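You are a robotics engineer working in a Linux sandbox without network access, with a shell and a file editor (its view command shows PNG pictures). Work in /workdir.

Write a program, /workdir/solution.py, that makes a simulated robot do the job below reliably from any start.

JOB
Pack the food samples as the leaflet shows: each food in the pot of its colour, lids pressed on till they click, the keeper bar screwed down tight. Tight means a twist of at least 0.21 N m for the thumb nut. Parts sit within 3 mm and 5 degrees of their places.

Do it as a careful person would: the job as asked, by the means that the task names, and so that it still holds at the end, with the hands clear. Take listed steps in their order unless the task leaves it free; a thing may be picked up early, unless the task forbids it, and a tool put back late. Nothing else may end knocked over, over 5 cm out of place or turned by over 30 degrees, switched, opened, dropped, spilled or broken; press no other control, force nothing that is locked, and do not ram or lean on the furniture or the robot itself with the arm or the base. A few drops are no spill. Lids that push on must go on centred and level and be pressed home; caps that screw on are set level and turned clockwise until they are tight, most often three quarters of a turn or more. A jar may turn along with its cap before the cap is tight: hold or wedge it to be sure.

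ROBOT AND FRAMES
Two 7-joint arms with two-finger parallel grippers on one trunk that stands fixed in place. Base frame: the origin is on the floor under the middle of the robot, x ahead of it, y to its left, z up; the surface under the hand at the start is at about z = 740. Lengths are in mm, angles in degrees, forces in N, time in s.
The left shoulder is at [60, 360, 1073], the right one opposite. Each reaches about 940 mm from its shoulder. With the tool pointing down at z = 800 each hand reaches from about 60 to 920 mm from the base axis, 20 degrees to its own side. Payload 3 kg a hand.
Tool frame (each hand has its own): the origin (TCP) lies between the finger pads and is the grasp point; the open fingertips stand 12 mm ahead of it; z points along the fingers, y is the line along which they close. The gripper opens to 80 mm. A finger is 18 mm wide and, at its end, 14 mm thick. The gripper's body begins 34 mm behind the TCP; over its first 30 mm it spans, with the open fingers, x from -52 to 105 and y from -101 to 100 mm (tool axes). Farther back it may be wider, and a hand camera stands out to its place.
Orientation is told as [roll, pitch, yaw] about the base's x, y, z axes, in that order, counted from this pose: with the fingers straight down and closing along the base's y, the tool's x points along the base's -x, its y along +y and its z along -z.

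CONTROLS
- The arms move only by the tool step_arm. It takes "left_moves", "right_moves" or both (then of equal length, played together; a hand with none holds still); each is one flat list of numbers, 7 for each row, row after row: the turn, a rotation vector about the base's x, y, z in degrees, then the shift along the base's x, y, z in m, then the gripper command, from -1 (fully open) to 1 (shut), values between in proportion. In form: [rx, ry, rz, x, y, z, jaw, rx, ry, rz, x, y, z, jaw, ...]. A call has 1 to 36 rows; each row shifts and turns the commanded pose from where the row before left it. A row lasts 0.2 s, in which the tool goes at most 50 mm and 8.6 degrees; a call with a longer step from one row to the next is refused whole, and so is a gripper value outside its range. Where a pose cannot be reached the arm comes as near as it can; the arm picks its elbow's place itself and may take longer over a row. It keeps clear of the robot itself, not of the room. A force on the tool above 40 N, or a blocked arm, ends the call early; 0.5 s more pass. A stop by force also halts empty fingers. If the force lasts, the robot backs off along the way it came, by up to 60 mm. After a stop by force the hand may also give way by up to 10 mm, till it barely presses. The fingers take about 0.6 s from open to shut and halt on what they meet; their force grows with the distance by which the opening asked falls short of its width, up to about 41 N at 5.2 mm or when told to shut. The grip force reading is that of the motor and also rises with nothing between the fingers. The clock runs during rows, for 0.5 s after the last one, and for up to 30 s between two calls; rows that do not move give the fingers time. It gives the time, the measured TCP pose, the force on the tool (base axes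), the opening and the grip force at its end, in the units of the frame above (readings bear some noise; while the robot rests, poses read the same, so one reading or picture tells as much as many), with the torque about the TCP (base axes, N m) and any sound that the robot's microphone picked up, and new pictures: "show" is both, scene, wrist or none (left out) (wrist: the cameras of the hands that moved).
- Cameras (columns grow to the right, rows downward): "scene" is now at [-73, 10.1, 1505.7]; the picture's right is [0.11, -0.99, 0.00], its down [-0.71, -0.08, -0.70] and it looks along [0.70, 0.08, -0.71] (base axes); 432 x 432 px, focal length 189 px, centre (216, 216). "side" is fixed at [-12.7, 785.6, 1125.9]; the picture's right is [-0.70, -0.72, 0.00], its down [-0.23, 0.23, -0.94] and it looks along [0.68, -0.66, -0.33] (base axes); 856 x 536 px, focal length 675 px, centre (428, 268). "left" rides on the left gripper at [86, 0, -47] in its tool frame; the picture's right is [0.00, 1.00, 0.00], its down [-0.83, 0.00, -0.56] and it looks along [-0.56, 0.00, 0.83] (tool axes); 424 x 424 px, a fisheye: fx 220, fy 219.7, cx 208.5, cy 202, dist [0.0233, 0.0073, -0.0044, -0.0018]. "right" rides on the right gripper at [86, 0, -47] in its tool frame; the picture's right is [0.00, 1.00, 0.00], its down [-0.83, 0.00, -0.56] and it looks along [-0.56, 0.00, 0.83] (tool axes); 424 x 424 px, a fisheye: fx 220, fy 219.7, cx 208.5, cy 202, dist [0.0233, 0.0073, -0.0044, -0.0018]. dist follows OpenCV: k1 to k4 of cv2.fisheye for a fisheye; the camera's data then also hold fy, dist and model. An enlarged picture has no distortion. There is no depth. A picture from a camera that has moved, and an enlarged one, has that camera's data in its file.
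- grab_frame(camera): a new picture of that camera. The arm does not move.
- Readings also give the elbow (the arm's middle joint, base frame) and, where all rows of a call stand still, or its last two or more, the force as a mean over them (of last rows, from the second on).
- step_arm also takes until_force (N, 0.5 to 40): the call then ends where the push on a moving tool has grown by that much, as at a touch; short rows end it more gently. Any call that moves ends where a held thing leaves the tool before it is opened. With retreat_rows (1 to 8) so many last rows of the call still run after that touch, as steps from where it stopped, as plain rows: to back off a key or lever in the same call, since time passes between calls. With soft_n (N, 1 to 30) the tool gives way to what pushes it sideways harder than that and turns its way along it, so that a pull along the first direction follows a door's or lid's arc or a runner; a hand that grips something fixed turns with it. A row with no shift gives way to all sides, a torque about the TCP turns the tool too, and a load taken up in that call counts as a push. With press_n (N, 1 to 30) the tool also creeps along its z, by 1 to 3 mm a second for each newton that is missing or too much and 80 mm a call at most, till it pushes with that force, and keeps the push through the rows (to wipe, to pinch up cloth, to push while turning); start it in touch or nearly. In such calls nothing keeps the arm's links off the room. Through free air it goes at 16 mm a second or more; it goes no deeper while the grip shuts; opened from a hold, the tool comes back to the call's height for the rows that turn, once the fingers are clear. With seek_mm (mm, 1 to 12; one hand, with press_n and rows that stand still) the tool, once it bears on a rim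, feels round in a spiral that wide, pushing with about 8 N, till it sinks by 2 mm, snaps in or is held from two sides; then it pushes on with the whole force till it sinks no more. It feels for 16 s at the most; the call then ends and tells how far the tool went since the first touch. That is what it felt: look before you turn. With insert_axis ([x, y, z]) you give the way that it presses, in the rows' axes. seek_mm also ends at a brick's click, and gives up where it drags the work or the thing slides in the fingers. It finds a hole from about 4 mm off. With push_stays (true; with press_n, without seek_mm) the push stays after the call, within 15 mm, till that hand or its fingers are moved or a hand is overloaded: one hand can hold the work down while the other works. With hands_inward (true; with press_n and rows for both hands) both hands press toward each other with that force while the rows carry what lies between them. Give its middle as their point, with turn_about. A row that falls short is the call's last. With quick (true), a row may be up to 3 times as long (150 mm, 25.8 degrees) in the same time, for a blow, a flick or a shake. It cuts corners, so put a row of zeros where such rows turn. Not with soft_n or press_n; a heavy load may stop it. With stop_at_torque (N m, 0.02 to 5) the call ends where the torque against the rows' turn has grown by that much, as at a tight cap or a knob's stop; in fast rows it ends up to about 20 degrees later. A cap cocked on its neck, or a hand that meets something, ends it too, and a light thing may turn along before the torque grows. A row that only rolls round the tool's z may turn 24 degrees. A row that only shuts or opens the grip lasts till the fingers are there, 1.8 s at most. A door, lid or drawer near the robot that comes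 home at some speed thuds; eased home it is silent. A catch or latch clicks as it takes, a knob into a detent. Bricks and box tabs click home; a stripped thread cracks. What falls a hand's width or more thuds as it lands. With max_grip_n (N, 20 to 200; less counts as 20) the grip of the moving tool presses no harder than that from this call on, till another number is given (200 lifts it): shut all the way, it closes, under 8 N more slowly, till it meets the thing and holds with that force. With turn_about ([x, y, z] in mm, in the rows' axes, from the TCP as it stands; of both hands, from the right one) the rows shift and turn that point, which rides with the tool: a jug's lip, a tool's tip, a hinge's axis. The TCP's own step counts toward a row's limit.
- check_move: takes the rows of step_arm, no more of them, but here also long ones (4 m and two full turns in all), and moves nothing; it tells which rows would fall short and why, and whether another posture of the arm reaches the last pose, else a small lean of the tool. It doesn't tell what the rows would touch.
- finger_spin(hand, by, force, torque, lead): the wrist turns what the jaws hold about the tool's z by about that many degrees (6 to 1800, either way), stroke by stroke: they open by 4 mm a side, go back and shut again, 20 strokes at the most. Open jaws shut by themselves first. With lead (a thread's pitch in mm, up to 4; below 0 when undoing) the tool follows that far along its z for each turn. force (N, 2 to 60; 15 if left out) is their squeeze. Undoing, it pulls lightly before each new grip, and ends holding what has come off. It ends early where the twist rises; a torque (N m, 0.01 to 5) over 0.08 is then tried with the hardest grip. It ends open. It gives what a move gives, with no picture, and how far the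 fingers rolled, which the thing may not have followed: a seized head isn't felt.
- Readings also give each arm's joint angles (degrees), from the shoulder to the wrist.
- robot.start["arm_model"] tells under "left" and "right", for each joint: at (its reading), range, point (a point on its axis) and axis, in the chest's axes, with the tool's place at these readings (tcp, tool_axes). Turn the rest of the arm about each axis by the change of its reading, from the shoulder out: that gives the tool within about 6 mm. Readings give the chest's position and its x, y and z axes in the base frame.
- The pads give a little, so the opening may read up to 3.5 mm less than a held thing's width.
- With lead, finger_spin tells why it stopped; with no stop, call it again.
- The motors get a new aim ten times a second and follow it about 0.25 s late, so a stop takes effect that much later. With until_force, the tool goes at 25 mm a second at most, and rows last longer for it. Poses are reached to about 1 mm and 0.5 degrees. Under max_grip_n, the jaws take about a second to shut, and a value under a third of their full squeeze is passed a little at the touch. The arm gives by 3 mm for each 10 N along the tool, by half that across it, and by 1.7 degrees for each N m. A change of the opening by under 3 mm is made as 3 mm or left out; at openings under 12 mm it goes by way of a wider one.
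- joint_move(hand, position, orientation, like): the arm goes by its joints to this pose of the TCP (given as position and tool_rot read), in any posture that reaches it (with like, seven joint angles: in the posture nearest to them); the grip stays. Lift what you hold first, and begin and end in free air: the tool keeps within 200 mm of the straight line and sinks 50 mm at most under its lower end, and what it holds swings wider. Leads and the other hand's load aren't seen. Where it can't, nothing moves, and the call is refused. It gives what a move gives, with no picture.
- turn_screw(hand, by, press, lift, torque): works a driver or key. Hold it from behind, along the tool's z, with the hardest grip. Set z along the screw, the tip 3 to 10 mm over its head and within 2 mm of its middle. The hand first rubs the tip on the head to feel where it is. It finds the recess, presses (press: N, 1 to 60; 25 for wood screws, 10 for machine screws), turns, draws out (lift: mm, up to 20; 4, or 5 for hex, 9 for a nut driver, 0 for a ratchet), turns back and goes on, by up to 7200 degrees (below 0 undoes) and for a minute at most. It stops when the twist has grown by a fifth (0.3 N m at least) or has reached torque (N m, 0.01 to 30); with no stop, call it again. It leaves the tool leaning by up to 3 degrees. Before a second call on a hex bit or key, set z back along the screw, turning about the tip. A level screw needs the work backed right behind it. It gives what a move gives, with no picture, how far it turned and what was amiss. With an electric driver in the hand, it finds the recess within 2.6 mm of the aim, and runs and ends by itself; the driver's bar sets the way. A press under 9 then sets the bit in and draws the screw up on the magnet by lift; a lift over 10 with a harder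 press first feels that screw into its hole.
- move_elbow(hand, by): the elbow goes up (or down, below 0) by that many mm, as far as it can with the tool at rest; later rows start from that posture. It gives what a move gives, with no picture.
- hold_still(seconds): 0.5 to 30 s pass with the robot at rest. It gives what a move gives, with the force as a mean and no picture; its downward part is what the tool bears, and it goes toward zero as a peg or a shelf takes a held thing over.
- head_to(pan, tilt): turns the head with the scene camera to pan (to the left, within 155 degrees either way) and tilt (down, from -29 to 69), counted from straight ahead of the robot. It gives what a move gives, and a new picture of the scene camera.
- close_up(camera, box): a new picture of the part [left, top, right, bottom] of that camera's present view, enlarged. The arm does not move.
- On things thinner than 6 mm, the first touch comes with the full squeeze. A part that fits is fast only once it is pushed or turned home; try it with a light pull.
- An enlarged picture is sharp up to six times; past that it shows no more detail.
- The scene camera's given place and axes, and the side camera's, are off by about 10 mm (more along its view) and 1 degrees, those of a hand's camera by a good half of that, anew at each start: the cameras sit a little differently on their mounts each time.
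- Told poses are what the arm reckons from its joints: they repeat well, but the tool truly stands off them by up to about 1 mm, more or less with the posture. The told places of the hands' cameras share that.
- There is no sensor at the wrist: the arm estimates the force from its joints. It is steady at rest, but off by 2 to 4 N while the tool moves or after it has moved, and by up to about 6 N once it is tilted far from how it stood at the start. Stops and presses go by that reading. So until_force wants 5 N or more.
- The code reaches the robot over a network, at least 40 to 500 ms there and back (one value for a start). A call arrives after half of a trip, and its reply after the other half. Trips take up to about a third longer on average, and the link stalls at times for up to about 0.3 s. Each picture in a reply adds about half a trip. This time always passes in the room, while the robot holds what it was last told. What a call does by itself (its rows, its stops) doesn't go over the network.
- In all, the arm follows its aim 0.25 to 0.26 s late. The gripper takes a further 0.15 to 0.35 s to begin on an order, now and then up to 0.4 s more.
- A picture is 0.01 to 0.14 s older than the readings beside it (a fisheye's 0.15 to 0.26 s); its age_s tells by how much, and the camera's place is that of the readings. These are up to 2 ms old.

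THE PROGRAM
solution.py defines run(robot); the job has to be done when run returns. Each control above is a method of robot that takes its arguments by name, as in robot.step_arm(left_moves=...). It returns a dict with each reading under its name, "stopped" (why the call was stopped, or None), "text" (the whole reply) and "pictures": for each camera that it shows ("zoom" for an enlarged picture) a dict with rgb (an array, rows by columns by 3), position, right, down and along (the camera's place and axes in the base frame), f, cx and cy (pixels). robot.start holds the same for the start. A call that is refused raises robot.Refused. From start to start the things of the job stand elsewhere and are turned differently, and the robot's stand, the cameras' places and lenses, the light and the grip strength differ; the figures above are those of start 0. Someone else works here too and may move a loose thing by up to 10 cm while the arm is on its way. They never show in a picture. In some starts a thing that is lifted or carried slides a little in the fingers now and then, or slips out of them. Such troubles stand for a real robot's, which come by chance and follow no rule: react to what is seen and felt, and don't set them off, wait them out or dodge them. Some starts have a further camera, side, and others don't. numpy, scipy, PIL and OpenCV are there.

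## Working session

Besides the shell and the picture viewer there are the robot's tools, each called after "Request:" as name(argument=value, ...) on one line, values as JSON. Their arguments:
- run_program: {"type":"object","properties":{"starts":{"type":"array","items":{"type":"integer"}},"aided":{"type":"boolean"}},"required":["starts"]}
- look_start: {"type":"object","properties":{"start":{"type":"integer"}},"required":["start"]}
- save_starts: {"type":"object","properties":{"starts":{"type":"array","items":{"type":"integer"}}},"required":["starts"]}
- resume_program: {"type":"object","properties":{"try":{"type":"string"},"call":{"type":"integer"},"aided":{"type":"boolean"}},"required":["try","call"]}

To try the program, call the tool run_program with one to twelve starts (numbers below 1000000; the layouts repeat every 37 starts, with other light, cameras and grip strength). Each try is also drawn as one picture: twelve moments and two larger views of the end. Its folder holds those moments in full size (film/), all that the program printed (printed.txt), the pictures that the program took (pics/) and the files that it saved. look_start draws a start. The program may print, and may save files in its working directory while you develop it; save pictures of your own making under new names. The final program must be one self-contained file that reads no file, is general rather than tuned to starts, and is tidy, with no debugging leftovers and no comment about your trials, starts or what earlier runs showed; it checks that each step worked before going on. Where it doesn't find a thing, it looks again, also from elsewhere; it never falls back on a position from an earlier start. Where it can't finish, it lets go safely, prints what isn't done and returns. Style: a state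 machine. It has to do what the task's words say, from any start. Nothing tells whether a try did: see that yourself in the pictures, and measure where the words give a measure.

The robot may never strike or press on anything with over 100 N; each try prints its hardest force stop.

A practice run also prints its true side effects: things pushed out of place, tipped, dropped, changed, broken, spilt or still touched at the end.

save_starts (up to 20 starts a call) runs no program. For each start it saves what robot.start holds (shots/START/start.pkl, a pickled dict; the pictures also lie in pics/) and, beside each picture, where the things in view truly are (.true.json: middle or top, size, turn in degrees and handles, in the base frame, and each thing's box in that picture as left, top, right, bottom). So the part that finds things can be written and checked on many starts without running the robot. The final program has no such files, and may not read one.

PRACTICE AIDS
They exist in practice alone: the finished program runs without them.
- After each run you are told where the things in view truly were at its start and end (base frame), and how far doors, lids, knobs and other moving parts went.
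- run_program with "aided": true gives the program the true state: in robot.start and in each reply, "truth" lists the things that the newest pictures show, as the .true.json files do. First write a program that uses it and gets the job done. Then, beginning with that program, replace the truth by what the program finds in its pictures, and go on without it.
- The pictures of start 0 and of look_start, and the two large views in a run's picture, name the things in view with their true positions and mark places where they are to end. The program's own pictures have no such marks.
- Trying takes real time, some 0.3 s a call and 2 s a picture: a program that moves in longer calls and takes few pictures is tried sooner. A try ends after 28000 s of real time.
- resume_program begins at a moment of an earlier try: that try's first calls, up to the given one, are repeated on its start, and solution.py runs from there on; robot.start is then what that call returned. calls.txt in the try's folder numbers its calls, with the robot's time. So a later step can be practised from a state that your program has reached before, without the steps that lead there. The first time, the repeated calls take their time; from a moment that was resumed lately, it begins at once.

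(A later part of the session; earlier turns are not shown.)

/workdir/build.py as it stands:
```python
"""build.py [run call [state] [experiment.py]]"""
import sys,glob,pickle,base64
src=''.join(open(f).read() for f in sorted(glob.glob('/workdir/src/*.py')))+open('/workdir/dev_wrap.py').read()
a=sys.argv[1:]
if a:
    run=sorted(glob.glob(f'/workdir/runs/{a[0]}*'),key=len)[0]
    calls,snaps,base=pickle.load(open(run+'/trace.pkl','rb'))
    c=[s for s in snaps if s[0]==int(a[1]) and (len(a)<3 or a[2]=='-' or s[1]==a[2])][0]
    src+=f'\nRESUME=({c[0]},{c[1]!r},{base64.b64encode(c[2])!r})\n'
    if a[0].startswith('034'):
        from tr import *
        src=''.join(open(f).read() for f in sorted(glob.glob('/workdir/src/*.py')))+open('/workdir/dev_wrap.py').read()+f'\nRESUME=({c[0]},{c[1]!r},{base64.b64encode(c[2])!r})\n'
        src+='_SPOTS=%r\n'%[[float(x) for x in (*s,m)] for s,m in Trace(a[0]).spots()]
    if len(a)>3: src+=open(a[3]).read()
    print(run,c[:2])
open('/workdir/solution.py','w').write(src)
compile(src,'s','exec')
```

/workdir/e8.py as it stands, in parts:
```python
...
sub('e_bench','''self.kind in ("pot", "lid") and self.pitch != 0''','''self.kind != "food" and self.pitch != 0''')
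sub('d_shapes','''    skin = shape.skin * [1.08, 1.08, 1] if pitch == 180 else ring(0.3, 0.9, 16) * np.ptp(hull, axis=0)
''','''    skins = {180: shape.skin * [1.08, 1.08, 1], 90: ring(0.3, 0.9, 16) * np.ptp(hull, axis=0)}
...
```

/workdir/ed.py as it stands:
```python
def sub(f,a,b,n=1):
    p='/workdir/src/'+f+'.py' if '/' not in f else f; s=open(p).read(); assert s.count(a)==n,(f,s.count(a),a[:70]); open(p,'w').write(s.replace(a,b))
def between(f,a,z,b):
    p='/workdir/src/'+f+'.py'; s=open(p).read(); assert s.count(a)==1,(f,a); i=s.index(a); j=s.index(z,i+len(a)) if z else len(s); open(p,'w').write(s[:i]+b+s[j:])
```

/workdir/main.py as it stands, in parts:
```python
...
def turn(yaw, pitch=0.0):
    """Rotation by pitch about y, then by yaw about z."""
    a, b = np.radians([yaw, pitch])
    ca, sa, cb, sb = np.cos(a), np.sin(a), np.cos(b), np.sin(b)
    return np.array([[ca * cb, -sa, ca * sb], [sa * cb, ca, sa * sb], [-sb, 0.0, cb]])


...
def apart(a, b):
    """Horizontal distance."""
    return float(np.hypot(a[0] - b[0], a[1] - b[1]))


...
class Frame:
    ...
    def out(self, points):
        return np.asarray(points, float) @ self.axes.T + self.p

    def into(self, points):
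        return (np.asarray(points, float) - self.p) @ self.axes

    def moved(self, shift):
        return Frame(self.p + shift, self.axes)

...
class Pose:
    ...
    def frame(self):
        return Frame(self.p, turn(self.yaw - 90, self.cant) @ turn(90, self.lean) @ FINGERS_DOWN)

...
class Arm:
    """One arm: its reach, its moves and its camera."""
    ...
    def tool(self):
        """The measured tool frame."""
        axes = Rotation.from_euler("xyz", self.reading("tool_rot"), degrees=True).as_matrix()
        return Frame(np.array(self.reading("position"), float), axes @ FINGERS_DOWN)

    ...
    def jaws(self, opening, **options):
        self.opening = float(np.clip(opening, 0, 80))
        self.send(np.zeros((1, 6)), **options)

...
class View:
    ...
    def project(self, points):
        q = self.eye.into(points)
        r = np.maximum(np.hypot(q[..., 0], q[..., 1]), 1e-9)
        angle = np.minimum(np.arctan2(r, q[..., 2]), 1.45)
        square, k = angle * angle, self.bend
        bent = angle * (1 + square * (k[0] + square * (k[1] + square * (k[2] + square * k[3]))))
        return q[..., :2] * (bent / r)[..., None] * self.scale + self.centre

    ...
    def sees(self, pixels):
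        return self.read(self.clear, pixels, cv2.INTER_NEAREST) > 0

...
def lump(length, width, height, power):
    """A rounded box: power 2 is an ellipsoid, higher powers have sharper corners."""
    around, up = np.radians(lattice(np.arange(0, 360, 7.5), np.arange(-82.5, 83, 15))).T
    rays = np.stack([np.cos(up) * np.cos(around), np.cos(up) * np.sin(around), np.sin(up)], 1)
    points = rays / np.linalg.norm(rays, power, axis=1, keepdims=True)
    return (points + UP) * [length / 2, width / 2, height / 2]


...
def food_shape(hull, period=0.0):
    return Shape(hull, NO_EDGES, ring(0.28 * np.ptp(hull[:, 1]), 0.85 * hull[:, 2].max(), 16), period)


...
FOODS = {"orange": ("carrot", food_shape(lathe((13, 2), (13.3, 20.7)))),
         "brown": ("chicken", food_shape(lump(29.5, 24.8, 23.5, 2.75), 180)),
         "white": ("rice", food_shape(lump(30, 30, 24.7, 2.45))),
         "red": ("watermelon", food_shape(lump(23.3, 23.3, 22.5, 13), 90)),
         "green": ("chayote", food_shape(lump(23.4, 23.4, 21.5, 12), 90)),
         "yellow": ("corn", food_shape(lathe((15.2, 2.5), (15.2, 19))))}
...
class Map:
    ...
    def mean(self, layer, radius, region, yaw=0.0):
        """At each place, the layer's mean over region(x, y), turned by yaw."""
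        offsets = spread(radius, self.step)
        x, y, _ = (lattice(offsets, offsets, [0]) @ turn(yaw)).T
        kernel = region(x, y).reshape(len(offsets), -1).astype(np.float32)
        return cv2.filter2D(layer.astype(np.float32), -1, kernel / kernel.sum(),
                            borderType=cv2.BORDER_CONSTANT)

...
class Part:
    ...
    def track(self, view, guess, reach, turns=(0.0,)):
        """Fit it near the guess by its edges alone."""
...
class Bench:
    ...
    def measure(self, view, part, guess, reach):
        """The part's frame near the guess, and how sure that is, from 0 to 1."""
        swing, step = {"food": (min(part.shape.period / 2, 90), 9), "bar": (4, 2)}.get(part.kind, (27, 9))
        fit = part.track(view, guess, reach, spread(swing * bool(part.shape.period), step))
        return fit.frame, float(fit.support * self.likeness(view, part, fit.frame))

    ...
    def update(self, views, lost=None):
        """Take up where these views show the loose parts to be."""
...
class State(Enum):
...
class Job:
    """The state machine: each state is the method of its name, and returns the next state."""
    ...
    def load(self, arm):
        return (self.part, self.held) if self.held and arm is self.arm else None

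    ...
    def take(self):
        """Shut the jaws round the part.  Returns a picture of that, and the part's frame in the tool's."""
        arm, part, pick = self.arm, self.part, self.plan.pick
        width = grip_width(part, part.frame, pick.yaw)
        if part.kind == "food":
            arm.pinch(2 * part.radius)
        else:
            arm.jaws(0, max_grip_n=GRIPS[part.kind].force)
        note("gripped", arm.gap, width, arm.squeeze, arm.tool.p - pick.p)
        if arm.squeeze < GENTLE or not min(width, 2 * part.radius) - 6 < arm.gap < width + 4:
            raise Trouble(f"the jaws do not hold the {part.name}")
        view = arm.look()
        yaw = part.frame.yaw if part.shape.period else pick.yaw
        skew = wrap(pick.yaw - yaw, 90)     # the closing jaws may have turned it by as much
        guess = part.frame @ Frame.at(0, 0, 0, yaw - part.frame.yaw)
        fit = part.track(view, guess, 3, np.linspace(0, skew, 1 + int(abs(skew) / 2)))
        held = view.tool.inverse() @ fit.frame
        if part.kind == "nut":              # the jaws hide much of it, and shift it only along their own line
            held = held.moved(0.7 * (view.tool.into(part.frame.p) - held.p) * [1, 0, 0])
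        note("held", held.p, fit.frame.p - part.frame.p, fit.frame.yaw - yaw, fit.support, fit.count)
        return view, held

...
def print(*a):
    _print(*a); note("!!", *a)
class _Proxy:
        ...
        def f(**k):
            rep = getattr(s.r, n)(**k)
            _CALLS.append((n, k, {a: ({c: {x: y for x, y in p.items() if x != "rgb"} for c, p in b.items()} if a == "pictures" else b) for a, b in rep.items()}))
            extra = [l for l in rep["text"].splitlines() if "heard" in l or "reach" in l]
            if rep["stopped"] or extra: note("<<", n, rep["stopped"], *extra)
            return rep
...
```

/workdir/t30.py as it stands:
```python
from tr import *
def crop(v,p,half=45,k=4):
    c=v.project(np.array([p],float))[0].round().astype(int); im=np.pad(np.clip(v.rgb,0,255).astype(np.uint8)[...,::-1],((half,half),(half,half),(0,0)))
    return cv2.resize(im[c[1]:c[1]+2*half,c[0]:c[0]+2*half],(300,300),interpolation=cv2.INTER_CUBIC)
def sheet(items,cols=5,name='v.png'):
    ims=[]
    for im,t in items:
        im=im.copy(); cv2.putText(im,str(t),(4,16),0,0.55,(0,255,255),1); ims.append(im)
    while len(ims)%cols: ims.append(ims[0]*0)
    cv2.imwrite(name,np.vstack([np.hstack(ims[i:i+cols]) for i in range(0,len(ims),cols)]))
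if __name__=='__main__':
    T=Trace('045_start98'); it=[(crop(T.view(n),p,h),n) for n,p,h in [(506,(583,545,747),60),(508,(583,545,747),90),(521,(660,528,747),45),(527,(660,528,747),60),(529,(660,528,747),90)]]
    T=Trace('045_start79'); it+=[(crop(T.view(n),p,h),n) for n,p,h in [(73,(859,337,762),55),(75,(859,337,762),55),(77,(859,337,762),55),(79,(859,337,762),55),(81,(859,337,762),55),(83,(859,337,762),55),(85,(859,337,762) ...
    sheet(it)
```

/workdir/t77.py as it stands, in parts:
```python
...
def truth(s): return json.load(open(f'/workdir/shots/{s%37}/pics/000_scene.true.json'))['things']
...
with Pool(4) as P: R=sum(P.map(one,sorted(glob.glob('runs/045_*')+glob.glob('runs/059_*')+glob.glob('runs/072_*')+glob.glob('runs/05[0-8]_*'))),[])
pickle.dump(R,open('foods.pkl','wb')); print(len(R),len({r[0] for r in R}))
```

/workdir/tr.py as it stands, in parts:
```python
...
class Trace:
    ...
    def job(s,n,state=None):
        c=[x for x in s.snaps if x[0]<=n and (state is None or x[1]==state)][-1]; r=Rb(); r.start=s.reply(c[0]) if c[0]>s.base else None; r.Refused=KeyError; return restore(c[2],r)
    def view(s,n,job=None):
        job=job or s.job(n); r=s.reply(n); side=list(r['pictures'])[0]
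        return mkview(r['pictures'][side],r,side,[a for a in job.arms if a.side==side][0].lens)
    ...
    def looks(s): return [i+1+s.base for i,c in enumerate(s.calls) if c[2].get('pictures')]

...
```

```bash
cd /workdir && cat > t78.py <<'E'
from t30 import *
from builtins import print
from multiprocessing import Pool
R=pickle.load(open('foods.pkl','rb'))
def variants(c):
    V={'now':FOODS[c][1]}
    if c=='white':
        for L,W,H,pw,per in [(30,30,24.7,2.9,0),(29.5,29.5,25,2.9,90),(29,29,25,3.2,90),(30,29,25,2.7,180),(30,29,25,3.0,180),(29,29,25,3.2,0),(30,30,26.5,2.45,0),(29.5,29.5,26.5,2.7,0)]:
            V[(L,W,H,pw,per)]=food_shape(lump(L,W,H,pw),per)
    return V
def one(r):
    run,c,p0,yaw,true,tyaw,ms,n=r; T=Trace(run); j=T.job(n,'GRASP'); vs=[T.view(m,j) for m in ms]; out={}
    for k,sh in variants(c).items():
        p=replace(j.part,form=sh); f=p.frame; e=[]
        if sh.period and not j.part.form.period: f=j.bench.measure(vs[0],p,f,8)[0]
        for i,v in enumerate(vs):
            fit=p.track(v,f,(4,4,3)[i]); f=fit.frame; d=(f.p-true)@turn(v.tool.yaw); e.append((d[0],d[1],fit.support))
        out[k]=e
    return c,out
with Pool(4) as P: O=P.map(one,R)
for c in FOODS:
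    for k in variants(c):
        E=np.array([o[k] for cc,o in O if cc==c])
        print(c,k,len(E),'| along mean',E[:,:,0].mean(0),'sd',E[:,:,0].std(0),'max',np.abs(E[:,:,0]).max(0),'| across sd',E[:,:,1].std(0),'| sup',E[:,:,2].mean(0),E[:,:,2].min(0))
E
python3 t78.py
```

```text
orange now 36 | along mean [-0.29 -0.19  0.24] sd [0.63 0.6  0.8 ] max [1.76 1.43 3.5 ] | across sd [0.56 0.52 0.89] | sup [0.99 0.98 0.83] [0.95 0.84 0.53]
brown now 36 | along mean [-0.13  0.47  1.45] sd [0.53 0.82 1.59] max [1.4  2.15 5.65] | across sd [0.59 0.62 1.12] | sup [0.98 0.82 0.73] [0.88 0.7  0.47]
white now 35 | along mean [1.16 3.12 4.76] sd [0.71 1.18 1.22] max [2.45 5.89 8.07] | across sd [0.71 0.59 1.34] | sup [0.9  0.79 0.74] [0.59 0.66 0.56]
white (30, 30, 24.7, 2.9, 0) 35 | along mean [0.82 2.08 3.77] sd [0.91 0.89 0.99] max [2.73 4.24 7.24] | across sd [0.67 0.62 1.63] | sup [0.72 0.88 0.79] [0.54 0.54 0.65]
white (29.5, 29.5, 25, 2.9, 90) 35 | along mean [0.57 1.83 3.36] sd [0.61 0.89 0.9 ] max [1.87 4.28 5.33] | across sd [0.55 0.48 1.55] | sup [0.82 0.9  0.8 ] [0.66 0.62 0.69]
white (29, 29, 25, 3.2, 90) 35 | along mean [0.5  1.35 2.96] sd [0.93 0.64 1.27] max [2.43 2.88 4.86] | across sd [0.62 0.54 2.  ] | sup [0.76 0.83 0.73] [0.64 0.62 0.51]
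white (30, 29, 25, 2.7, 180) 35 | along mean [0.9  2.02 3.44] sd [0.57 0.85 0.98] max [1.96 4.48 6.78] | across sd [0.54 0.53 1.19] | sup [0.9  0.91 0.85] [0.68 0.7  0.68]
white (30, 29, 25, 3.0, 180) 35 | along mean [0.66 1.72 3.25] sd [0.67 0.91 1.11] max [1.84 5.01 6.66] | across sd [0.54 0.51 1.57] | sup [0.79 0.89 0.76] [0.64 0.62 0.65]
white (29, 29, 25, 3.2, 0) 35 | along mean [0.5  1.61 3.27] sd [0.74 0.75 1.28] max [1.78 3.48 6.21] | across sd [0.62 0.67 1.9 ] | sup [0.74 0.82 0.74] [0.54 0.54 0.65]
white (30, 30, 26.5, 2.45, 0) 35 | along mean [0.45 0.97 1.72] sd [0.54 0.66 0.83] max [1.46 2.65 3.03] | across sd [0.59 0.51 1.25] | sup [0.89 0.91 0.79] [0.62 0.68 0.63]
white (29.5, 29.5, 26.5, 2.7, 0) 35 | along mean [0.26 0.55 1.16] sd [0.49 0.71 1.42] max [1.24 2.52 4.87] | across sd [0.59 0.54 1.79] | sup [0.85 0.85 0.7 ] [0.59 0.52 0.52]
red now 36 | along mean [0.25 0.74 1.87] sd [0.52 0.56 0.73] max [1.64 2.26 3.97] | across sd [0.5  0.47 0.74] | sup [1.   0.92 0.94] [0.96 0.77 0.61]
green now 36 | along mean [0.35 0.81 1.72] sd [0.63 0.65 0.93] max [1.78 2.51 4.33] | across sd [0.68 0.57 0.92] | sup [0.99 0.95 0.92] [0.89 0.82 0.76]
yellow now 36 | along mean [0.28 0.72 1.08] sd [0.47 0.47 0.56] max [1.44 1.43 3.21] | across sd [0.54 0.57 0.8 ] | sup [0.98 0.97 0.63] [0.93 0.73 0.54]
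```

```bash
cd /workdir && sed -i 's/for L,W,H,pw,per in \[.*\]:/for L,W,H,pw,per in [(30,30,26.5,2.55,0),(30,30,27,2.45,0),(30,30,27,2.55,0),(30,30,26,2.6,0),(30.4,30.4,26.5,2.5,0)]:/; s/^R=pickle.load(open(.foods.pkl.,.rb.))/R=[r for r in pickle.load(open("foods.pkl","rb")) if r[1]=="white"]/; s/^for c in FOODS:/for c in ["white"]:/' t78.py && python3 t78.py; cp final_v2.py solution.py
```

```text
white now 35 | along mean [1.16 3.12 4.76] sd [0.71 1.18 1.22] max [2.45 5.89 8.07] | across sd [0.71 0.59 1.34] | sup [0.9  0.79 0.74] [0.59 0.66 0.56]
white (30, 30, 26.5, 2.55, 0) 35 | along mean [0.35 0.77 1.49] sd [0.52 0.65 1.06] max [1.34 2.29 4.04] | across sd [0.62 0.54 1.53] | sup [0.85 0.89 0.73] [0.59 0.59 0.54]
white (30, 30, 27, 2.45, 0) 35 | along mean [0.24 0.49 0.9 ] sd [0.52 0.64 1.46] max [1.19 2.05 4.58] | across sd [0.59 0.51 1.46] | sup [0.88 0.89 0.73] [0.61 0.64 0.58]
white (30, 30, 27, 2.55, 0) 35 | along mean [0.1  0.31 0.38] sd [0.51 0.72 1.72] max [1.12 2.08 4.59] | across sd [0.58 0.68 1.91] | sup [0.82 0.84 0.66] [0.55 0.54 0.5 ]
white (30, 30, 26, 2.6, 0) 35 | along mean [0.53 1.2  2.33] sd [0.53 0.7  0.84] max [1.58 2.75 4.56] | across sd [0.63 0.55 1.4 ] | sup [0.85 0.9  0.77] [0.61 0.57 0.61]
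white (30.4, 30.4, 26.5, 2.5, 0) 35 | along mean [0.37 0.85 1.73] sd [0.52 0.66 1.18] max [1.37 2.53 4.2 ] | across sd [0.67 0.57 1.91] | sup [0.8  0.89 0.72] [0.61 0.61 0.55]
```

```bash
cd /workdir && cat > e14.py <<'E'
from ed import *
sub('d_shapes','lump(30, 30, 24.7, 2.45)','lump(30, 30, 26.8, 2.45)')
sub('g_job','''        if part.kind == "nut":              # the jaws hide much of it, and shift it only along their own line
            held = held.moved(0.7 * (view.tool.into(part.frame.p) - held.p) * [1, 0, 0])
''','''        if part.kind in ("nut", "food"):    # the jaws hide much of it, and shift it only along their own line
            held = held.moved(0.7 * (view.tool.into(part.frame.p) - held.p) * [1, 0, 0])
        if part.kind == "food":             # squeezed out of its shape, it lies midway between them
            held = held.moved(-held.p * [0, 1, 0])
''')
E
python3 e14.py && python3 build.py && cat > t79.py <<'E'
from t30 import *
from builtins import print
import json
from multiprocessing import Pool
def one(run):
    T=Trace(run); s=int(run.split('start')[1]); true=[t for t in truth(s%37) if 'rice' in t['name']][0]['centre']; out=[]
    n=[n for n,st,_ in T.snaps if st=='CHOOSE'][0]
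    for H in (24.7,26.8):
        j=T.job(n,'CHOOSE'); vs=[T.view(m,j) for m in T.looks()[:6]]
        for p in j.bench.parts: p.frame=None; p.seen_from=np.inf
        p=j.bench.foods['white']; p.form=food_shape(lump(30,30,H,2.45)); j.bench.update(vs)
        out.append(p.frame and round(apart(p.frame.p,true),1))
    return run,out
with Pool(4) as P: O=P.map(one,sorted({r[0] for r in pickle.load(open('foods.pkl','rb'))}))
print([o[1][0] for o in O]); print([o[1][1] for o in O])
E
python3 t79.py; cat > x17.py <<'E'
def experiment(j,s):
    Job.inspect=lambda self: State.DONE
    def hard(self,width): self.jaws(0,max_grip_n=200); print('hard',self.gap,self.squeeze)
    Arm.pinch=hard; j.todo=j.todo[:6]; j.run(s)
E
python3 build.py 072_start204 174 CHOOSE x17.py
```

```text
[1.4, 0.7, 1.8, 13.9, 2.1, 1.2, 2.5, 3.2, 12.4, 0.7, 0.9, 2.0, 2.1, 0.4, 164.7, 1.5, 5.7, 90.7, 0.5, 4.8, 1.0, 5.0, 1.5, 0.6, 1.5, 0.3, 0.2, 5.9, 6.1, 1.0, 190.6, None, 0.6, 90.7, 5.5, 94.6]
[2.3, 0.7, 1.9, 4.2, 2.3, 0.6, 2.5, 1.0, 10.9, 1.1, 1.1, 2.2, 2.0, 0.6, 164.1, 1.8, 4.5, 90.3, 0.7, 4.7, 1.1, 4.9, 2.2, 0.3, 1.6, 0.7, 0.3, 7.4, 5.8, 0.9, 189.9, None, 0.6, 90.7, 190.7, 94.2]
/workdir/runs/072_start204 (174, 'CHOOSE')
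```

Request:
resume_program(try="runs/072_start204", call=174)

```text
start 204: the program ran to its end; ended at 864 s after 243 calls; force stops 0; side effects: keep food0 broken; picture: runs/084_start204/film.png
truly, at the start (base frame, mm): sample carrier middle [662.0, 136.0, 782.0], turned -89.0 degrees; white sample pot middle [680.0, 642.0, 762.0], turned 141.0 degrees; rice ball middle [499.0, -233.0, 756.0], turned -80.0 degrees; brown sample pot middle [808.0, 400.0, 762.0], turned 57.0 degrees; chicken bite middle [574.0, -165.0, 755.0], turned -66.0 degrees; orange sample pot middle [621.0, 532.0, 762.0], turned -41.0 degrees; carrot round middle [509.0, -89.0, 755.0], turned -94.0 degrees; yellow sample pot middle [727.0, 464.0, 762.0], turned -19.0 degrees; small corn round middle [504.0, -161.0, 754.0], turned -87.0 degrees; green sample pot middle [527.0, 632.0, 762.0], turned -63.0 degrees; chayote cube middle [579.0, -93.0, 755.0], turned -73.0 degrees; red sample pot middle [636.0, 434.0, 762.0], turned -78.0 degrees; watermelon cube middle [569.0, -237.0, 755.0], turned -59.0 degrees; keeper bar middle [721.0, -142.0, 757.0], turned -86.0 degrees; pot lid middle [484.0, 325.0, 747.0], turned 13.0 degrees; pot lid middle [702.0, 321.0, 747.0], turned 110.0 degrees
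truly, at the end (base frame, mm): sample carrier middle [662.0, 136.0, 782.0], turned -89.0 degrees; white sample pot middle [705.0, 219.0, 769.0], turned 142.0 degrees; rice ball middle [503.0, -240.0, 756.0], turned -65.0 degrees; brown sample pot middle [707.0, 137.0, 769.0], turned 53.0 degrees; chicken bite middle [705.0, 137.0, 762.0], turned -87.0 degrees; orange sample pot middle [709.0, 55.0, 769.0], turned -45.0 degrees; carrot round middle [709.0, 55.0, 762.0], turned -77.0 degrees; yellow sample pot middle [613.0, 217.0, 769.0], turned -33.0 degrees; small corn round middle [504.0, -161.0, 754.0], turned -87.0 degrees; green sample pot middle [616.0, 135.0, 769.0], turned -82.0 degrees; chayote cube middle [579.0, -93.0, 755.0], turned -73.0 degrees; red sample pot middle [617.0, 54.0, 769.0], turned -92.0 degrees; watermelon cube middle [569.0, -237.0, 755.0], turned -59.0 degrees; keeper bar middle [721.0, -142.0, 757.0], turned -86.0 degrees; pot lid middle [484.0, 325.0, 747.0], turned 13.0 degrees; pot lid middle [702.0, 321.0, 747.0], turned 110.0 degrees
hard 25.2 42.0
hard 24.4 34.6
hard 17.2 41.9
grasp: the jaws do not hold the rice
grasp: the rice is not where it was
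hard 16.8 42.0
grasp: the jaws do not hold the rice
approach: the rice is not where it was
hard 17.6 42.4
grasp: the jaws do not hold the rice
hard 16.8 42.0
grasp: the jaws do not hold the rice
hard 16.0 42.1
grasp: the jaws do not hold the rice
approach: the rice is not where it was
search: the right arm stopped: out of reach
not done: white food, red food, green food, yellow food
```

```bash
cd /workdir && cp final_v2.py solution.py; grep -h "pinch" runs/059_*/log.txt runs/072_*/log.txt | awk '{k=$3; n[k]++; s[k]+=$5; if($5>m[k])m[k]=$5; if(!(k in l)||$5<l[k])l[k]=$5; g[k]+=$4} END{for(k in n) print k,n[k],"gap",g[k]/n[k],"force",l[k],s[k]/n[k],m[k]}' | sort; grep -l -i "pinch\|food" x*.py
```

```text
20.15 15 gap 22.0933 force 7.40 9.62667 13.60
20.24 15 gap 22.0733 force 6.10 8.73333 16.70
21.42 15 gap 27.6267 force 16.90 18.22 20.70
22.96 15 gap 25.84 force 8.10 14.38 18.70
25.88 15 gap 27.6667 force 6.30 9.16 12.70
26.24 15 gap 29.5133 force 9.80 15.7133 19.00
x17.py
x5.py
x7.py
```

```bash
cd /workdir && grep -B22 "stopped: out of reach" runs/084_start204/log.txt | cut -c1-230; grep -B5 "rice is not where" runs/084_start204/log.txt | cut -c1-160 | head -50; python3 - <<'E'
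import pickle,numpy as np
calls,snaps,base=pickle.load(open('/workdir/runs/084_start204/trace.pkl','rb'))
for i,(n,k,r) in enumerate(calls):
    if n=='step_arm' and 'out of reach' in r['text']:
        for m in (i-1,i):
            q=calls[m][2]; print(m+1+base,q['right_position'],q['right_tool_rot'],q['right_joint angles'])
        print(np.array(k['right_moves']).reshape(-1,7).sum(0),len(k['right_moves'])//7)
E
```

```text
[312] SEARCH  t=604
   [318] lost rice 0:[ 346. -246.  740.] y-0 0.33 90:[ 346. -243.  740.] y77 0.31 0:[563. -71. 744.] y-0 0.28 0:[ 718. -126.  740.] y-0 0.26
   [324] lost rice 0:[567. -67. 744.] y-0 0.40 0:[ 518. -253.  744.] y-0 0.36 0:[ 488. -260.  744.] y-0 0.36 0:[ 380. -182.  740.] y-0 0.34 90:[ 379. -184.  740.] y69 0.29
   [330] lost rice 0:[ 509. -189.  744.] y-0 0.52 0:[ 564. -260.  744.] y-0 0.47 0:[ 476. -163.  744.] y-0 0.36 0:[ 510. -242.  744.] y-0 0.30 90:[ 476. -162.  744.] y-1 0.29
   [336] make out rice 6 0:[ 493. -192.  744.] y-0 0.000 90:[ 495. -192.  744.] y86 0.000 90:[ 497. -194.  744.] y-92 0.000
   [342] lost rice 0:[333. -54. 740.] y-0 0.37 0:[ 280. -157.  740.] y-0 0.37 0:[ 292. -387.  740.] y-0 0.36 0:[ 596. -100.  744.] y-0 0.31 90:[335. -56. 740.] y72 0.29
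   [349] lost rice 90:[ 741. -233.  740.] y74 0.53 0:[ 366. -263.  740.] y-0 0.49 0:[ 471. -499.  740.] y-0 0.33 0:[ 741. -237.  740.] y-0 0.32 90:[ 368. -262.  740.] y-6 0.31
   [354] << move_elbow None right hand out of reach, approached as far as the arm can: row 1
   [356] make out rice 4 0:[ 742. -238.  740.] y74 0.016 90:[ 742. -238.  740.] y2 0.017 90:[ 744. -238.  740.] y-172 0.016
   [362] lost rice 0:[ 616. -499.  740.] y-0 0.37 0:[ 637. -623.  740.] y-0 0.33 90:[ 637. -622.  740.] y42 0.29
   [367] << move_elbow None right hand out of reach, approached as far as the arm can: row 1
   [369] lost rice
   [375] lost rice 0:[730. -48. 740.] y-0 0.54 0:[ 516. -212.  744.] y-0 0.40 90:[727. -46. 740.] y12 0.37 90:[ 515. -211.  744.] y-53 0.33 0:[ 570. -122.  744.] y-0 0.29
   [381] make out rice 3 0:[731. -45. 740.] y-0 0.012 90:[730. -45. 740.] y-86 0.010 90:[730. -45. 740.] y96 0.010
   [387] lost rice
   [393] lost rice 0:[ 809. -500.  740.] y-0 0.34 90:[ 808. -498.  740.] y91 0.28 0:[ 648. -501.  740.] y-0 0.26
   [400] lost rice 0:[732. -57. 740.] y-0 0.26
   [405] << move_elbow None left hand out of reach, approached as far as the arm can: row 1
   [407] lost rice 0:[346. 434. 740.] y-0 0.52 0:[345. 398. 740.] y-0 0.41 90:[347. 433. 740.] y-97 0.33 0:[342. 223. 740.] y-0 0.32 0:[331. 291. 740.] y-0 0.29
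   [409] << move_elbow None right hand out of reach, approached as far as the arm can: row 1
   [414] << move_elbow None right hand out of reach, approached as far as the arm can: row 1
   [415] << step_arm None right hand out of reach, approached as far as the arm can: row 13 (row 13: the arm would meet the other arm; short by 3.0 mm and 4.0 degrees)
   [415] !! search: the right arm stopped: out of reach
   [224] score 0.33
   [224] sight rice [ 499.97 -238.9   744.  ] [ 0.16 -5.89  0.  ] -0.00 True
[224] GRASP  t=416
   [226] support 0.39 56
   [226] sight rice [ 503.21 -241.28  744.  ] [ 3.25 -2.39  0.  ] -0.00 False
   [226] !! grasp: the rice is not where it was
--
[264] CHOOSE ('food', 'white') t=504
[264] APPROACH  t=504
   [264] plan rice 0 left 5.06 <[ 499. -238.  766.] y-153 l0> <[706. 219. 806.] y-149 l0> None
   [266] score 0.24
   [266] sight rice [ 505.57 -241.47  744.  ] [ 6.39 -3.55  0.  ] -62.73 False
   [266] !! approach: the rice is not where it was
--
[307] CHOOSE ('food', 'white') t=596
[307] APPROACH  t=596
   [307] plan rice 90 left 12.89 <[ 505. -237.  768.] y-101 l-12> <[705. 219. 808.] y1 l-12> None
   [309] score 0.12
   [309] sight rice [ 509.46 -241.9   744.  ] [ 4.95 -3.65  0.  ] -150.91 False
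   [309] !! approach: the rice is not where it was
414 [374.5, 384.4, 950.7] [-0.2, -10.0, 120.2] [51.2, 59.0, 28.6, 51.2, -17.5, 67.7, -48.7]
415 [296.0, 412.3, 949.3] [0.2, -10.0, 24.0] [48.1, 71.0, 64.8, 49.7, -68.5, 80.6, 69.2]
[-8.74382556e-02  1.76696587e-01 -1.00030793e+02 -8.24554213e-02
  2.92204357e-02 -7.00000000e-04 -1.40000000e+01] 14
```

```bash
cd /workdir && cat > t80.py <<'E'
from t30 import *
T=Trace('084_start204'); L=[n for n in T.looks() if 208<n<332]
L=L[:5]+L[-10:]
sheet([(crop(T.view(n),(501,-236,756),60),n) for n in L],5)
E
python3 t80.py
```

```text
Traceback (most recent call last):
  File "/workdir/t80.py", line 4, in <module>
    sheet([(crop(T.view(n),(501,-236,756),60),n) for n in L],5)
            ~~~~^^^^^^^^^^^^^^^^^^^^^^^^^^^^^
  File "/workdir/t30.py", line 4, in crop
    return cv2.resize(im[c[1]:c[1]+2*half,c[0]:c[0]+2*half],(300,300),interpolation=cv2.INTER_CUBIC)
           ~~~~~~~~~~^^^^^^^^^^^^^^^^^^^^^^^^^^^^^^^^^^^^^^^^^^^^^^^^^^^^^^^^^^^^^^^^^^^^^^^^^^^^^^^
cv2.error: OpenCV(4.12.0) /io/opencv/modules/imgproc/src/resize.cpp:4208: error: (-215:Assertion failed) !ssize.empty() in function 'resize'
```

View /workdir/v.png

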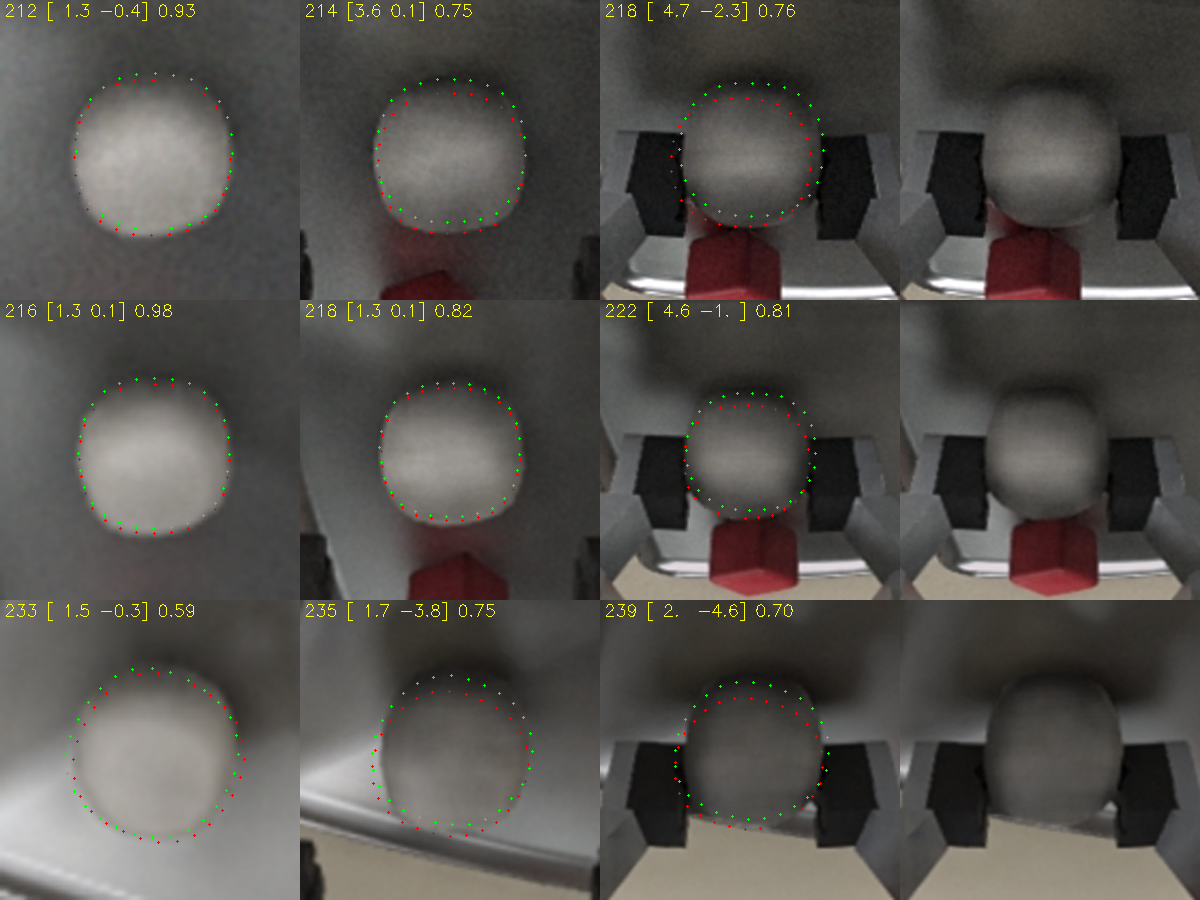

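```bash
cd /workdir && cat > t80.py <<'E'
from t30 import *
T=Trace('084_start204'); P=(501,-236,756)
V=[(n,T.view(n)) for n in T.looks() if 208<n<332]; V=[(n,v) for n,v in V if v.sees(v.project(np.array([P],float)))[0]]
sheet([(crop(v,P,60),n) for n,v in V[:6]+V[-4:]],5)
E
python3 t80.py
```

```text
(no output)
```

View /workdir/v.png

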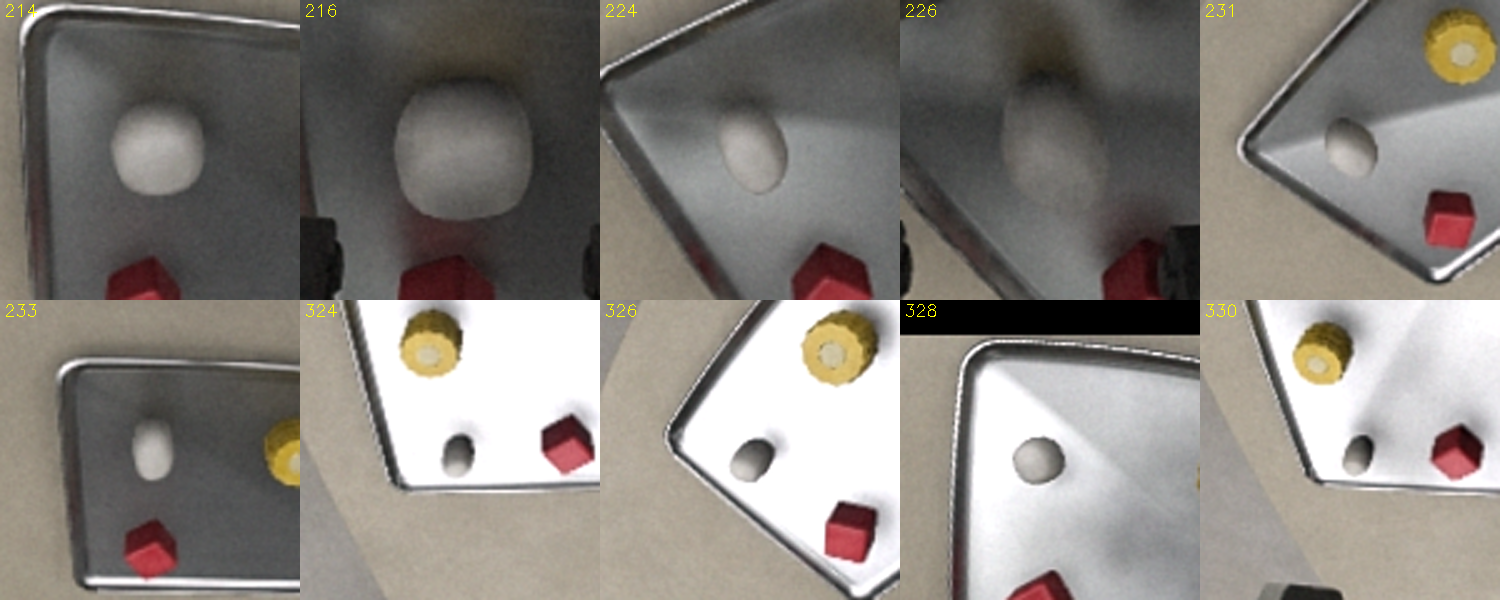

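```bash
cd /workdir && cat x5.py x7.py; grep -n "SOFT_GRIPS\|def pinch" -A0 src_v*/b_arm.py | head -30; grep -A9 "def pinch" src_v1/b_arm.py src_v3/b_arm.py; for d in runs/0[1-4]*; do [ -f $d/log.txt ] && grep -h "pinch" $d/log.txt | awk -v d=$d '{printf "%s/%s/%s ", $3,$4,$5} END{if(NR)print d}'; done | head -40
```

```text
def experiment(j,s):
    for colour in ('red','green','yellow'):
        j.todo=[Step('food',colour)]; j.choose()
        while j.approach() is not State.GRASP: pass
        a=j.arm; part=j.part
        a.feel(j.plan.pick.backed(NEAR)); v=a.look(); fit=part.track(v,part.frame,4); j.sighted(v,fit.frame,True)
        a.feel(j.plan.pick); w=grip_width(part,part.frame,j.plan.pick.yaw); out=[]
        for d in (2,1,0.5,0,-0.5,-1,-1.5,-2,-2.5,-1,0):
            a.jaws(w+5,max_grip_n=200 ); a.jaws(w+d); g,f=a.gap,a.reading('grasp_force'); a.send(np.zeros((10,6)))
            out.append('%.1f: %.1f %.1f/%.1f'%(w+d,a.gap,f,a.reading('grasp_force')))
        print(part.name,' | '.join(out))
        a.jaws(w+5); a.jaws(w-1); a.go(a.pose.raised(12),stride=6); a.go(a.pose.raised(40)); a.call('hold_still',seconds=10); print(a.gap,a.reading('grasp_force'))
        v=a.look(); a.go(j.plan.pick.raised(10)); a.feel(j.plan.pick); a.jaws(w+12); j.withdraw()

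def experiment(j,s):
    for colour,ds,reps in (('red',(3.0,3.5,4.0),10),('green',(3.0,3.5,4.0),10),('white',(3.5,4.5),8),('yellow',np.arange(-0.6,2.3,0.2),8),('orange',np.arange(-0.6,2.5,0.4),8)):
        j.todo=[Step('food',colour)]; j.choose()
        while j.approach() is not State.GRASP: pass
        a=j.arm; part=j.part
        a.feel(j.plan.pick.backed(NEAR)); v=a.look(); fit=part.track(v,part.frame,4); j.sighted(v,fit.frame,True)
        a.feel(j.plan.pick); w=grip_width(part,part.frame,j.plan.pick.yaw)
        for d in ds:
            out=[]
            for r in range(reps):
                a.jaws(w+(17,5,9,12.3)[r%4],max_grip_n=200); a.jaws(w-d); f=a.squeeze; a.send(np.zeros((1,6)))
                out.append('%.1f %.0f/%.0f'%(a.gap,f,a.squeeze))
            note('X',part.name,'%.1f'%(w-d),' | '.join(out))
        a.jaws(w+12); j.withdraw()
src_v10/b_arm.py:10:SOFT_GRIPS = (0.865, 0.79, 0.7)     # openings for a food, as shares of its width
--
src_v10/b_arm.py:192:    def pinch(self, width):
--
src_v10/b_arm.py:194:        for share in SOFT_GRIPS:
--
src_v11/b_arm.py:10:SOFT_GRIPS = (0.865, 0.79, 0.7)     # openings for a food, as shares of its width
--
src_v11/b_arm.py:192:    def pinch(self, width):
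--
src_v11/b_arm.py:194:        for share in SOFT_GRIPS:
--
src_v3/b_arm.py:174:    def pinch(self, width):
--
src_v4/b_arm.py:174:    def pinch(self, width):
--
src_v5/b_arm.py:10:SOFT_GRIPS = (0.865, 0.79, 0.7)     # openings for a food, as shares of its width
--
src_v5/b_arm.py:182:    def pinch(self, width):
--
src_v5/b_arm.py:184:        for share in SOFT_GRIPS:
--
src_v6/b_arm.py:10:SOFT_GRIPS = (0.865, 0.79, 0.7)     # openings for a food, as shares of its width
--
src_v6/b_arm.py:182:    def pinch(self, width):
--
src_v6/b_arm.py:184:        for share in SOFT_GRIPS:
--
src_v7/b_arm.py:10:SOFT_GRIPS = (0.865, 0.79, 0.7)     # openings for a food, as shares of its width
--
src_v3/b_arm.py:    def pinch(self, width):
src_v3/b_arm.py-        """Close on a soft thing a little further each time, till it is just held."""
src_v3/b_arm.py-        for opening in width - np.arange(1.2, 8, 1.0):
src_v3/b_arm.py-            self.jaws(opening, max_grip_n=20)
src_v3/b_arm.py-            note("pinch", opening, self.gap, self.squeeze)
src_v3/b_arm.py-            if self.squeeze > GENTLE:
src_v3/b_arm.py-                return
src_v3/b_arm.py-            self.jaws(opening + 5)      # the jaws do not make small steps
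src_v3/b_arm.py-
src_v3/b_arm.py-    def untwist(self):
25.34/26.40/3.10 28.26/26.70/27.60 28.26/28.70/11.60 28.72/29.60/0.00 27.72/28.70/3.00 28.72/28.10/5.10 22.10/22.00/24.20 22.10/21.50/0.10 21.10/21.50/0.00 20.10/19.40/5.90 22.20/22.90/12.90 29.13/30.20/4.00 runs/034_start38
25.34/26.40/13.80 28.26/29.50/7.80 28.72/28.10/5.40 22.10/17.90/20.10 22.10/22.40/0.10 21.10/22.40/0.00 20.10/21.40/0.10 19.10/19.90/3.60 22.20/22.80/2.20 21.20/22.10/4.80 29.13/30.00/4.00 runs/034_start39
25.34/25.30/26.10 23.57/24.40/2.20 22.57/23.90/4.30 29.50/29.00/4.70 22.10/18.40/16.40 22.10/22.10/0.00 21.10/20.90/0.10 20.10/20.00/1.10 19.10/20.00/2.80 18.10/19.30/3.30 22.20/23.50/2.60 21.20/23.00/4.40 29.13/29.70/2.90 runs/034_start40
25.34/26.20/2.50 24.34/26.20/5.40 28.26/29.30/3.20 28.72/29.00/2.30 27.72/26.70/25.00 22.10/19.00/19.40 22.10/21.60/0.00 21.10/21.60/0.10 20.10/20.00/1.00 19.10/19.80/2.40 18.10/19.20/3.30 22.20/22.10/6.20 29.13/30.60/4.50 runs/034_start45
25.34/27.90/0.00 24.34/26.00/7.00 28.26/29.00/5.10 28.72/29.10/3.10 22.10/23.00/4.80 22.20/23.10/6.20 29.13/30.10/2.90 runs/034_start47
25.34/26.00/1.80 24.34/26.00/5.70 28.26/29.80/4.90 28.72/28.20/6.20 22.10/23.00/3.60 22.20/23.00/2.10 21.20/22.20/3.80 29.13/29.80/2.60 28.13/29.50/5.10 runs/034_start48
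25.34/26.40/3.90 28.26/29.00/5.70 28.72/29.00/2.40 27.72/28.30/1.70 26.72/28.10/7.50 22.10/23.30/2.70 21.10/22.30/7.50 22.20/22.80/10.00 29.13/29.80/10.80 runs/034_start49
25.34/26.80/6.80 28.26/29.50/4.40 30.28/30.00/0.20 29.28/29.00/0.50 28.28/28.50/1.70 27.28/27.50/9.20 28.72/28.00/4.70 22.10/18.50/17.10 22.10/22.50/0.00 21.10/21.50/0.00 20.10/20.50/0.00 19.10/19.00/5.50 22.20/22.00/6.90 29.13/30.50/5.00 runs/034_start50
25.34/26.60/7.40 28.26/29.00/5.40 23.44/26.90/15.00 22.10/22.80/9.90 22.20/23.10/5.80 29.13/30.10/6.80 runs/034_start55
25.34/26.50/6.20 28.26/25.40/27.90 23.57/24.60/3.30 23.57/24.20/2.70 22.57/23.40/7.80 28.72/28.90/2.30 27.72/28.10/5.60 28.72/28.90/2.20 27.72/28.50/3.60 22.10/21.40/34.80 22.10/22.60/0.10 21.10/21.10/0.00 20.10/21.10/0.00 19.10/16.00/28.80 22.10/23.00/4.90 22.20/23.00/4.30 29.13/30.40/5.00 runs/034_start61
25.34/25.90/13.30 28.26/29.10/3.80 30.67/30.40/0.00 29.67/29.60/1.00 28.67/29.10/2.00 27.67/26.50/28.20 28.72/27.70/29.20 28.72/28.40/0.00 27.72/27.50/0.30 26.72/26.90/1.50 25.72/23.30/25.00 23.44/24.80/5.40 23.44/24.90/5.00 22.10/23.10/3.60 22.20/22.70/13.00 22.20/22.00/0.00 21.20/21.40/1.00 20.20/18.80/29.50 29.13/29.90/4.30 runs/034_start72
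22.96/25.80/14.60 21.42/27.50/19.00 25.88/27.80/10.10 20.15/21.80/9.50 20.24/22.50/9.50 26.24/29.00/14.10 runs/040_start19
22.96/25.70/13.90 21.42/28.10/17.20 25.88/28.10/9.90 20.15/22.20/11.70 20.24/21.60/9.10 26.24/29.50/19.10 runs/040_start21
22.96/25.70/15.70 21.42/28.00/17.40 25.88/27.80/9.50 20.15/22.30/9.60 20.24/21.80/6.50 26.24/29.90/17.70 runs/040_start22
22.96/26.00/16.70 21.42/27.20/18.30 25.88/27.60/10.80 20.15/22.30/9.50 20.24/22.40/12.70 26.24/30.00/21.20 runs/040_start23
22.96/26.00/16.90 21.42/27.60/18.40 25.88/27.60/9.20 20.15/22.00/11.90 20.24/21.70/9.10 26.24/29.10/15.40 runs/040_start26
22.96/25.60/15.50 21.42/28.00/16.70 25.88/27.20/10.90 20.15/21.60/10.10 20.24/21.60/10.20 26.24/28.80/15.00 runs/040_start28
22.96/25.80/11.70 21.42/28.00/17.50 25.88/28.00/10.30 20.15/22.50/9.30 20.24/21.80/7.10 26.24/29.20/14.90 runs/040_start29
22.96/26.00/16.70 21.42/27.80/20.20 25.88/27.30/15.20 20.15/21.80/14.40 20.24/22.10/15.70 26.24/29.90/17.50 runs/040_start30
22.96/26.10/17.40 21.42/27.70/17.00 25.88/27.40/12.10 20.15/22.40/7.10 20.24/21.80/5.50 26.24/30.00/16.70 runs/040_start31
22.96/25.80/10.80 21.42/28.00/19.90 25.88/28.00/9.50 20.15/22.50/9.10 20.24/21.80/6.90 26.24/29.80/14.00 runs/040_start32
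22.96/25.70/10.70 21.42/27.70/15.60 25.88/27.90/9.60 20.15/22.40/8.10 20.24/22.40/10.00 26.24/29.10/10.10 runs/040_start33
22.96/25.60/18.00 21.42/27.90/17.20 25.88/27.60/9.00 20.15/22.00/12.50 20.24/21.70/9.30 26.24/30.00/17.50 runs/040_start82
25.88/27.80/10.80 runs/042_start29
22.96/25.50/13.20 21.42/27.60/16.40 25.88/27.90/7.10 20.15/21.90/10.70 20.24/21.90/8.50 26.24/29.40/15.10 runs/045_start101
22.96/26.00/8.90 21.42/27.90/17.00 25.88/27.90/6.30 20.15/22.50/8.60 20.24/22.50/8.80 26.24/29.40/12.10 runs/045_start109
22.96/26.20/12.30 21.42/27.00/18.10 25.88/27.90/7.90 20.15/22.30/7.60 20.24/21.80/6.60 26.24/30.10/15.00 runs/045_start119
22.96/25.90/10.60 21.42/27.40/18.20 25.88/28.10/7.40 20.15/22.30/7.80 20.24/21.80/7.60 26.24/30.00/14.50 runs/045_start36
22.96/25.90/13.20 21.42/27.80/19.30 25.88/27.40/8.50 20.15/22.20/11.00 20.24/22.60/10.60 26.24/29.20/17.10 runs/045_start74
22.96/25.70/12.80 21.42/26.90/18.00 25.88/27.70/9.60 20.15/22.20/7.80 20.24/22.60/10.40 26.24/29.20/15.20 runs/045_start80
22.96/26.20/12.70 21.42/27.80/18.20 25.88/27.50/10.10 20.15/22.40/9.20 20.24/22.70/9.60 26.24/29.20/11.60 runs/045_start81
22.96/26.20/19.50 21.42/27.30/18.00 25.88/27.50/9.50 20.15/21.90/13.20 20.24/22.10/13.70 26.24/30.00/19.10 runs/045_start87
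22.96/25.90/14.80 21.42/27.70/17.70 25.88/27.40/10.70 20.15/22.30/9.70 20.24/22.70/11.20 26.24/29.50/17.30 runs/045_start92
22.96/25.70/11.70 21.42/24.50/13.10 25.88/28.30/12.70 25.88/28.30/10.90 20.15/22.10/9.30 20.24/22.70/9.90 26.24/29.50/14.50 runs/045_start98
```

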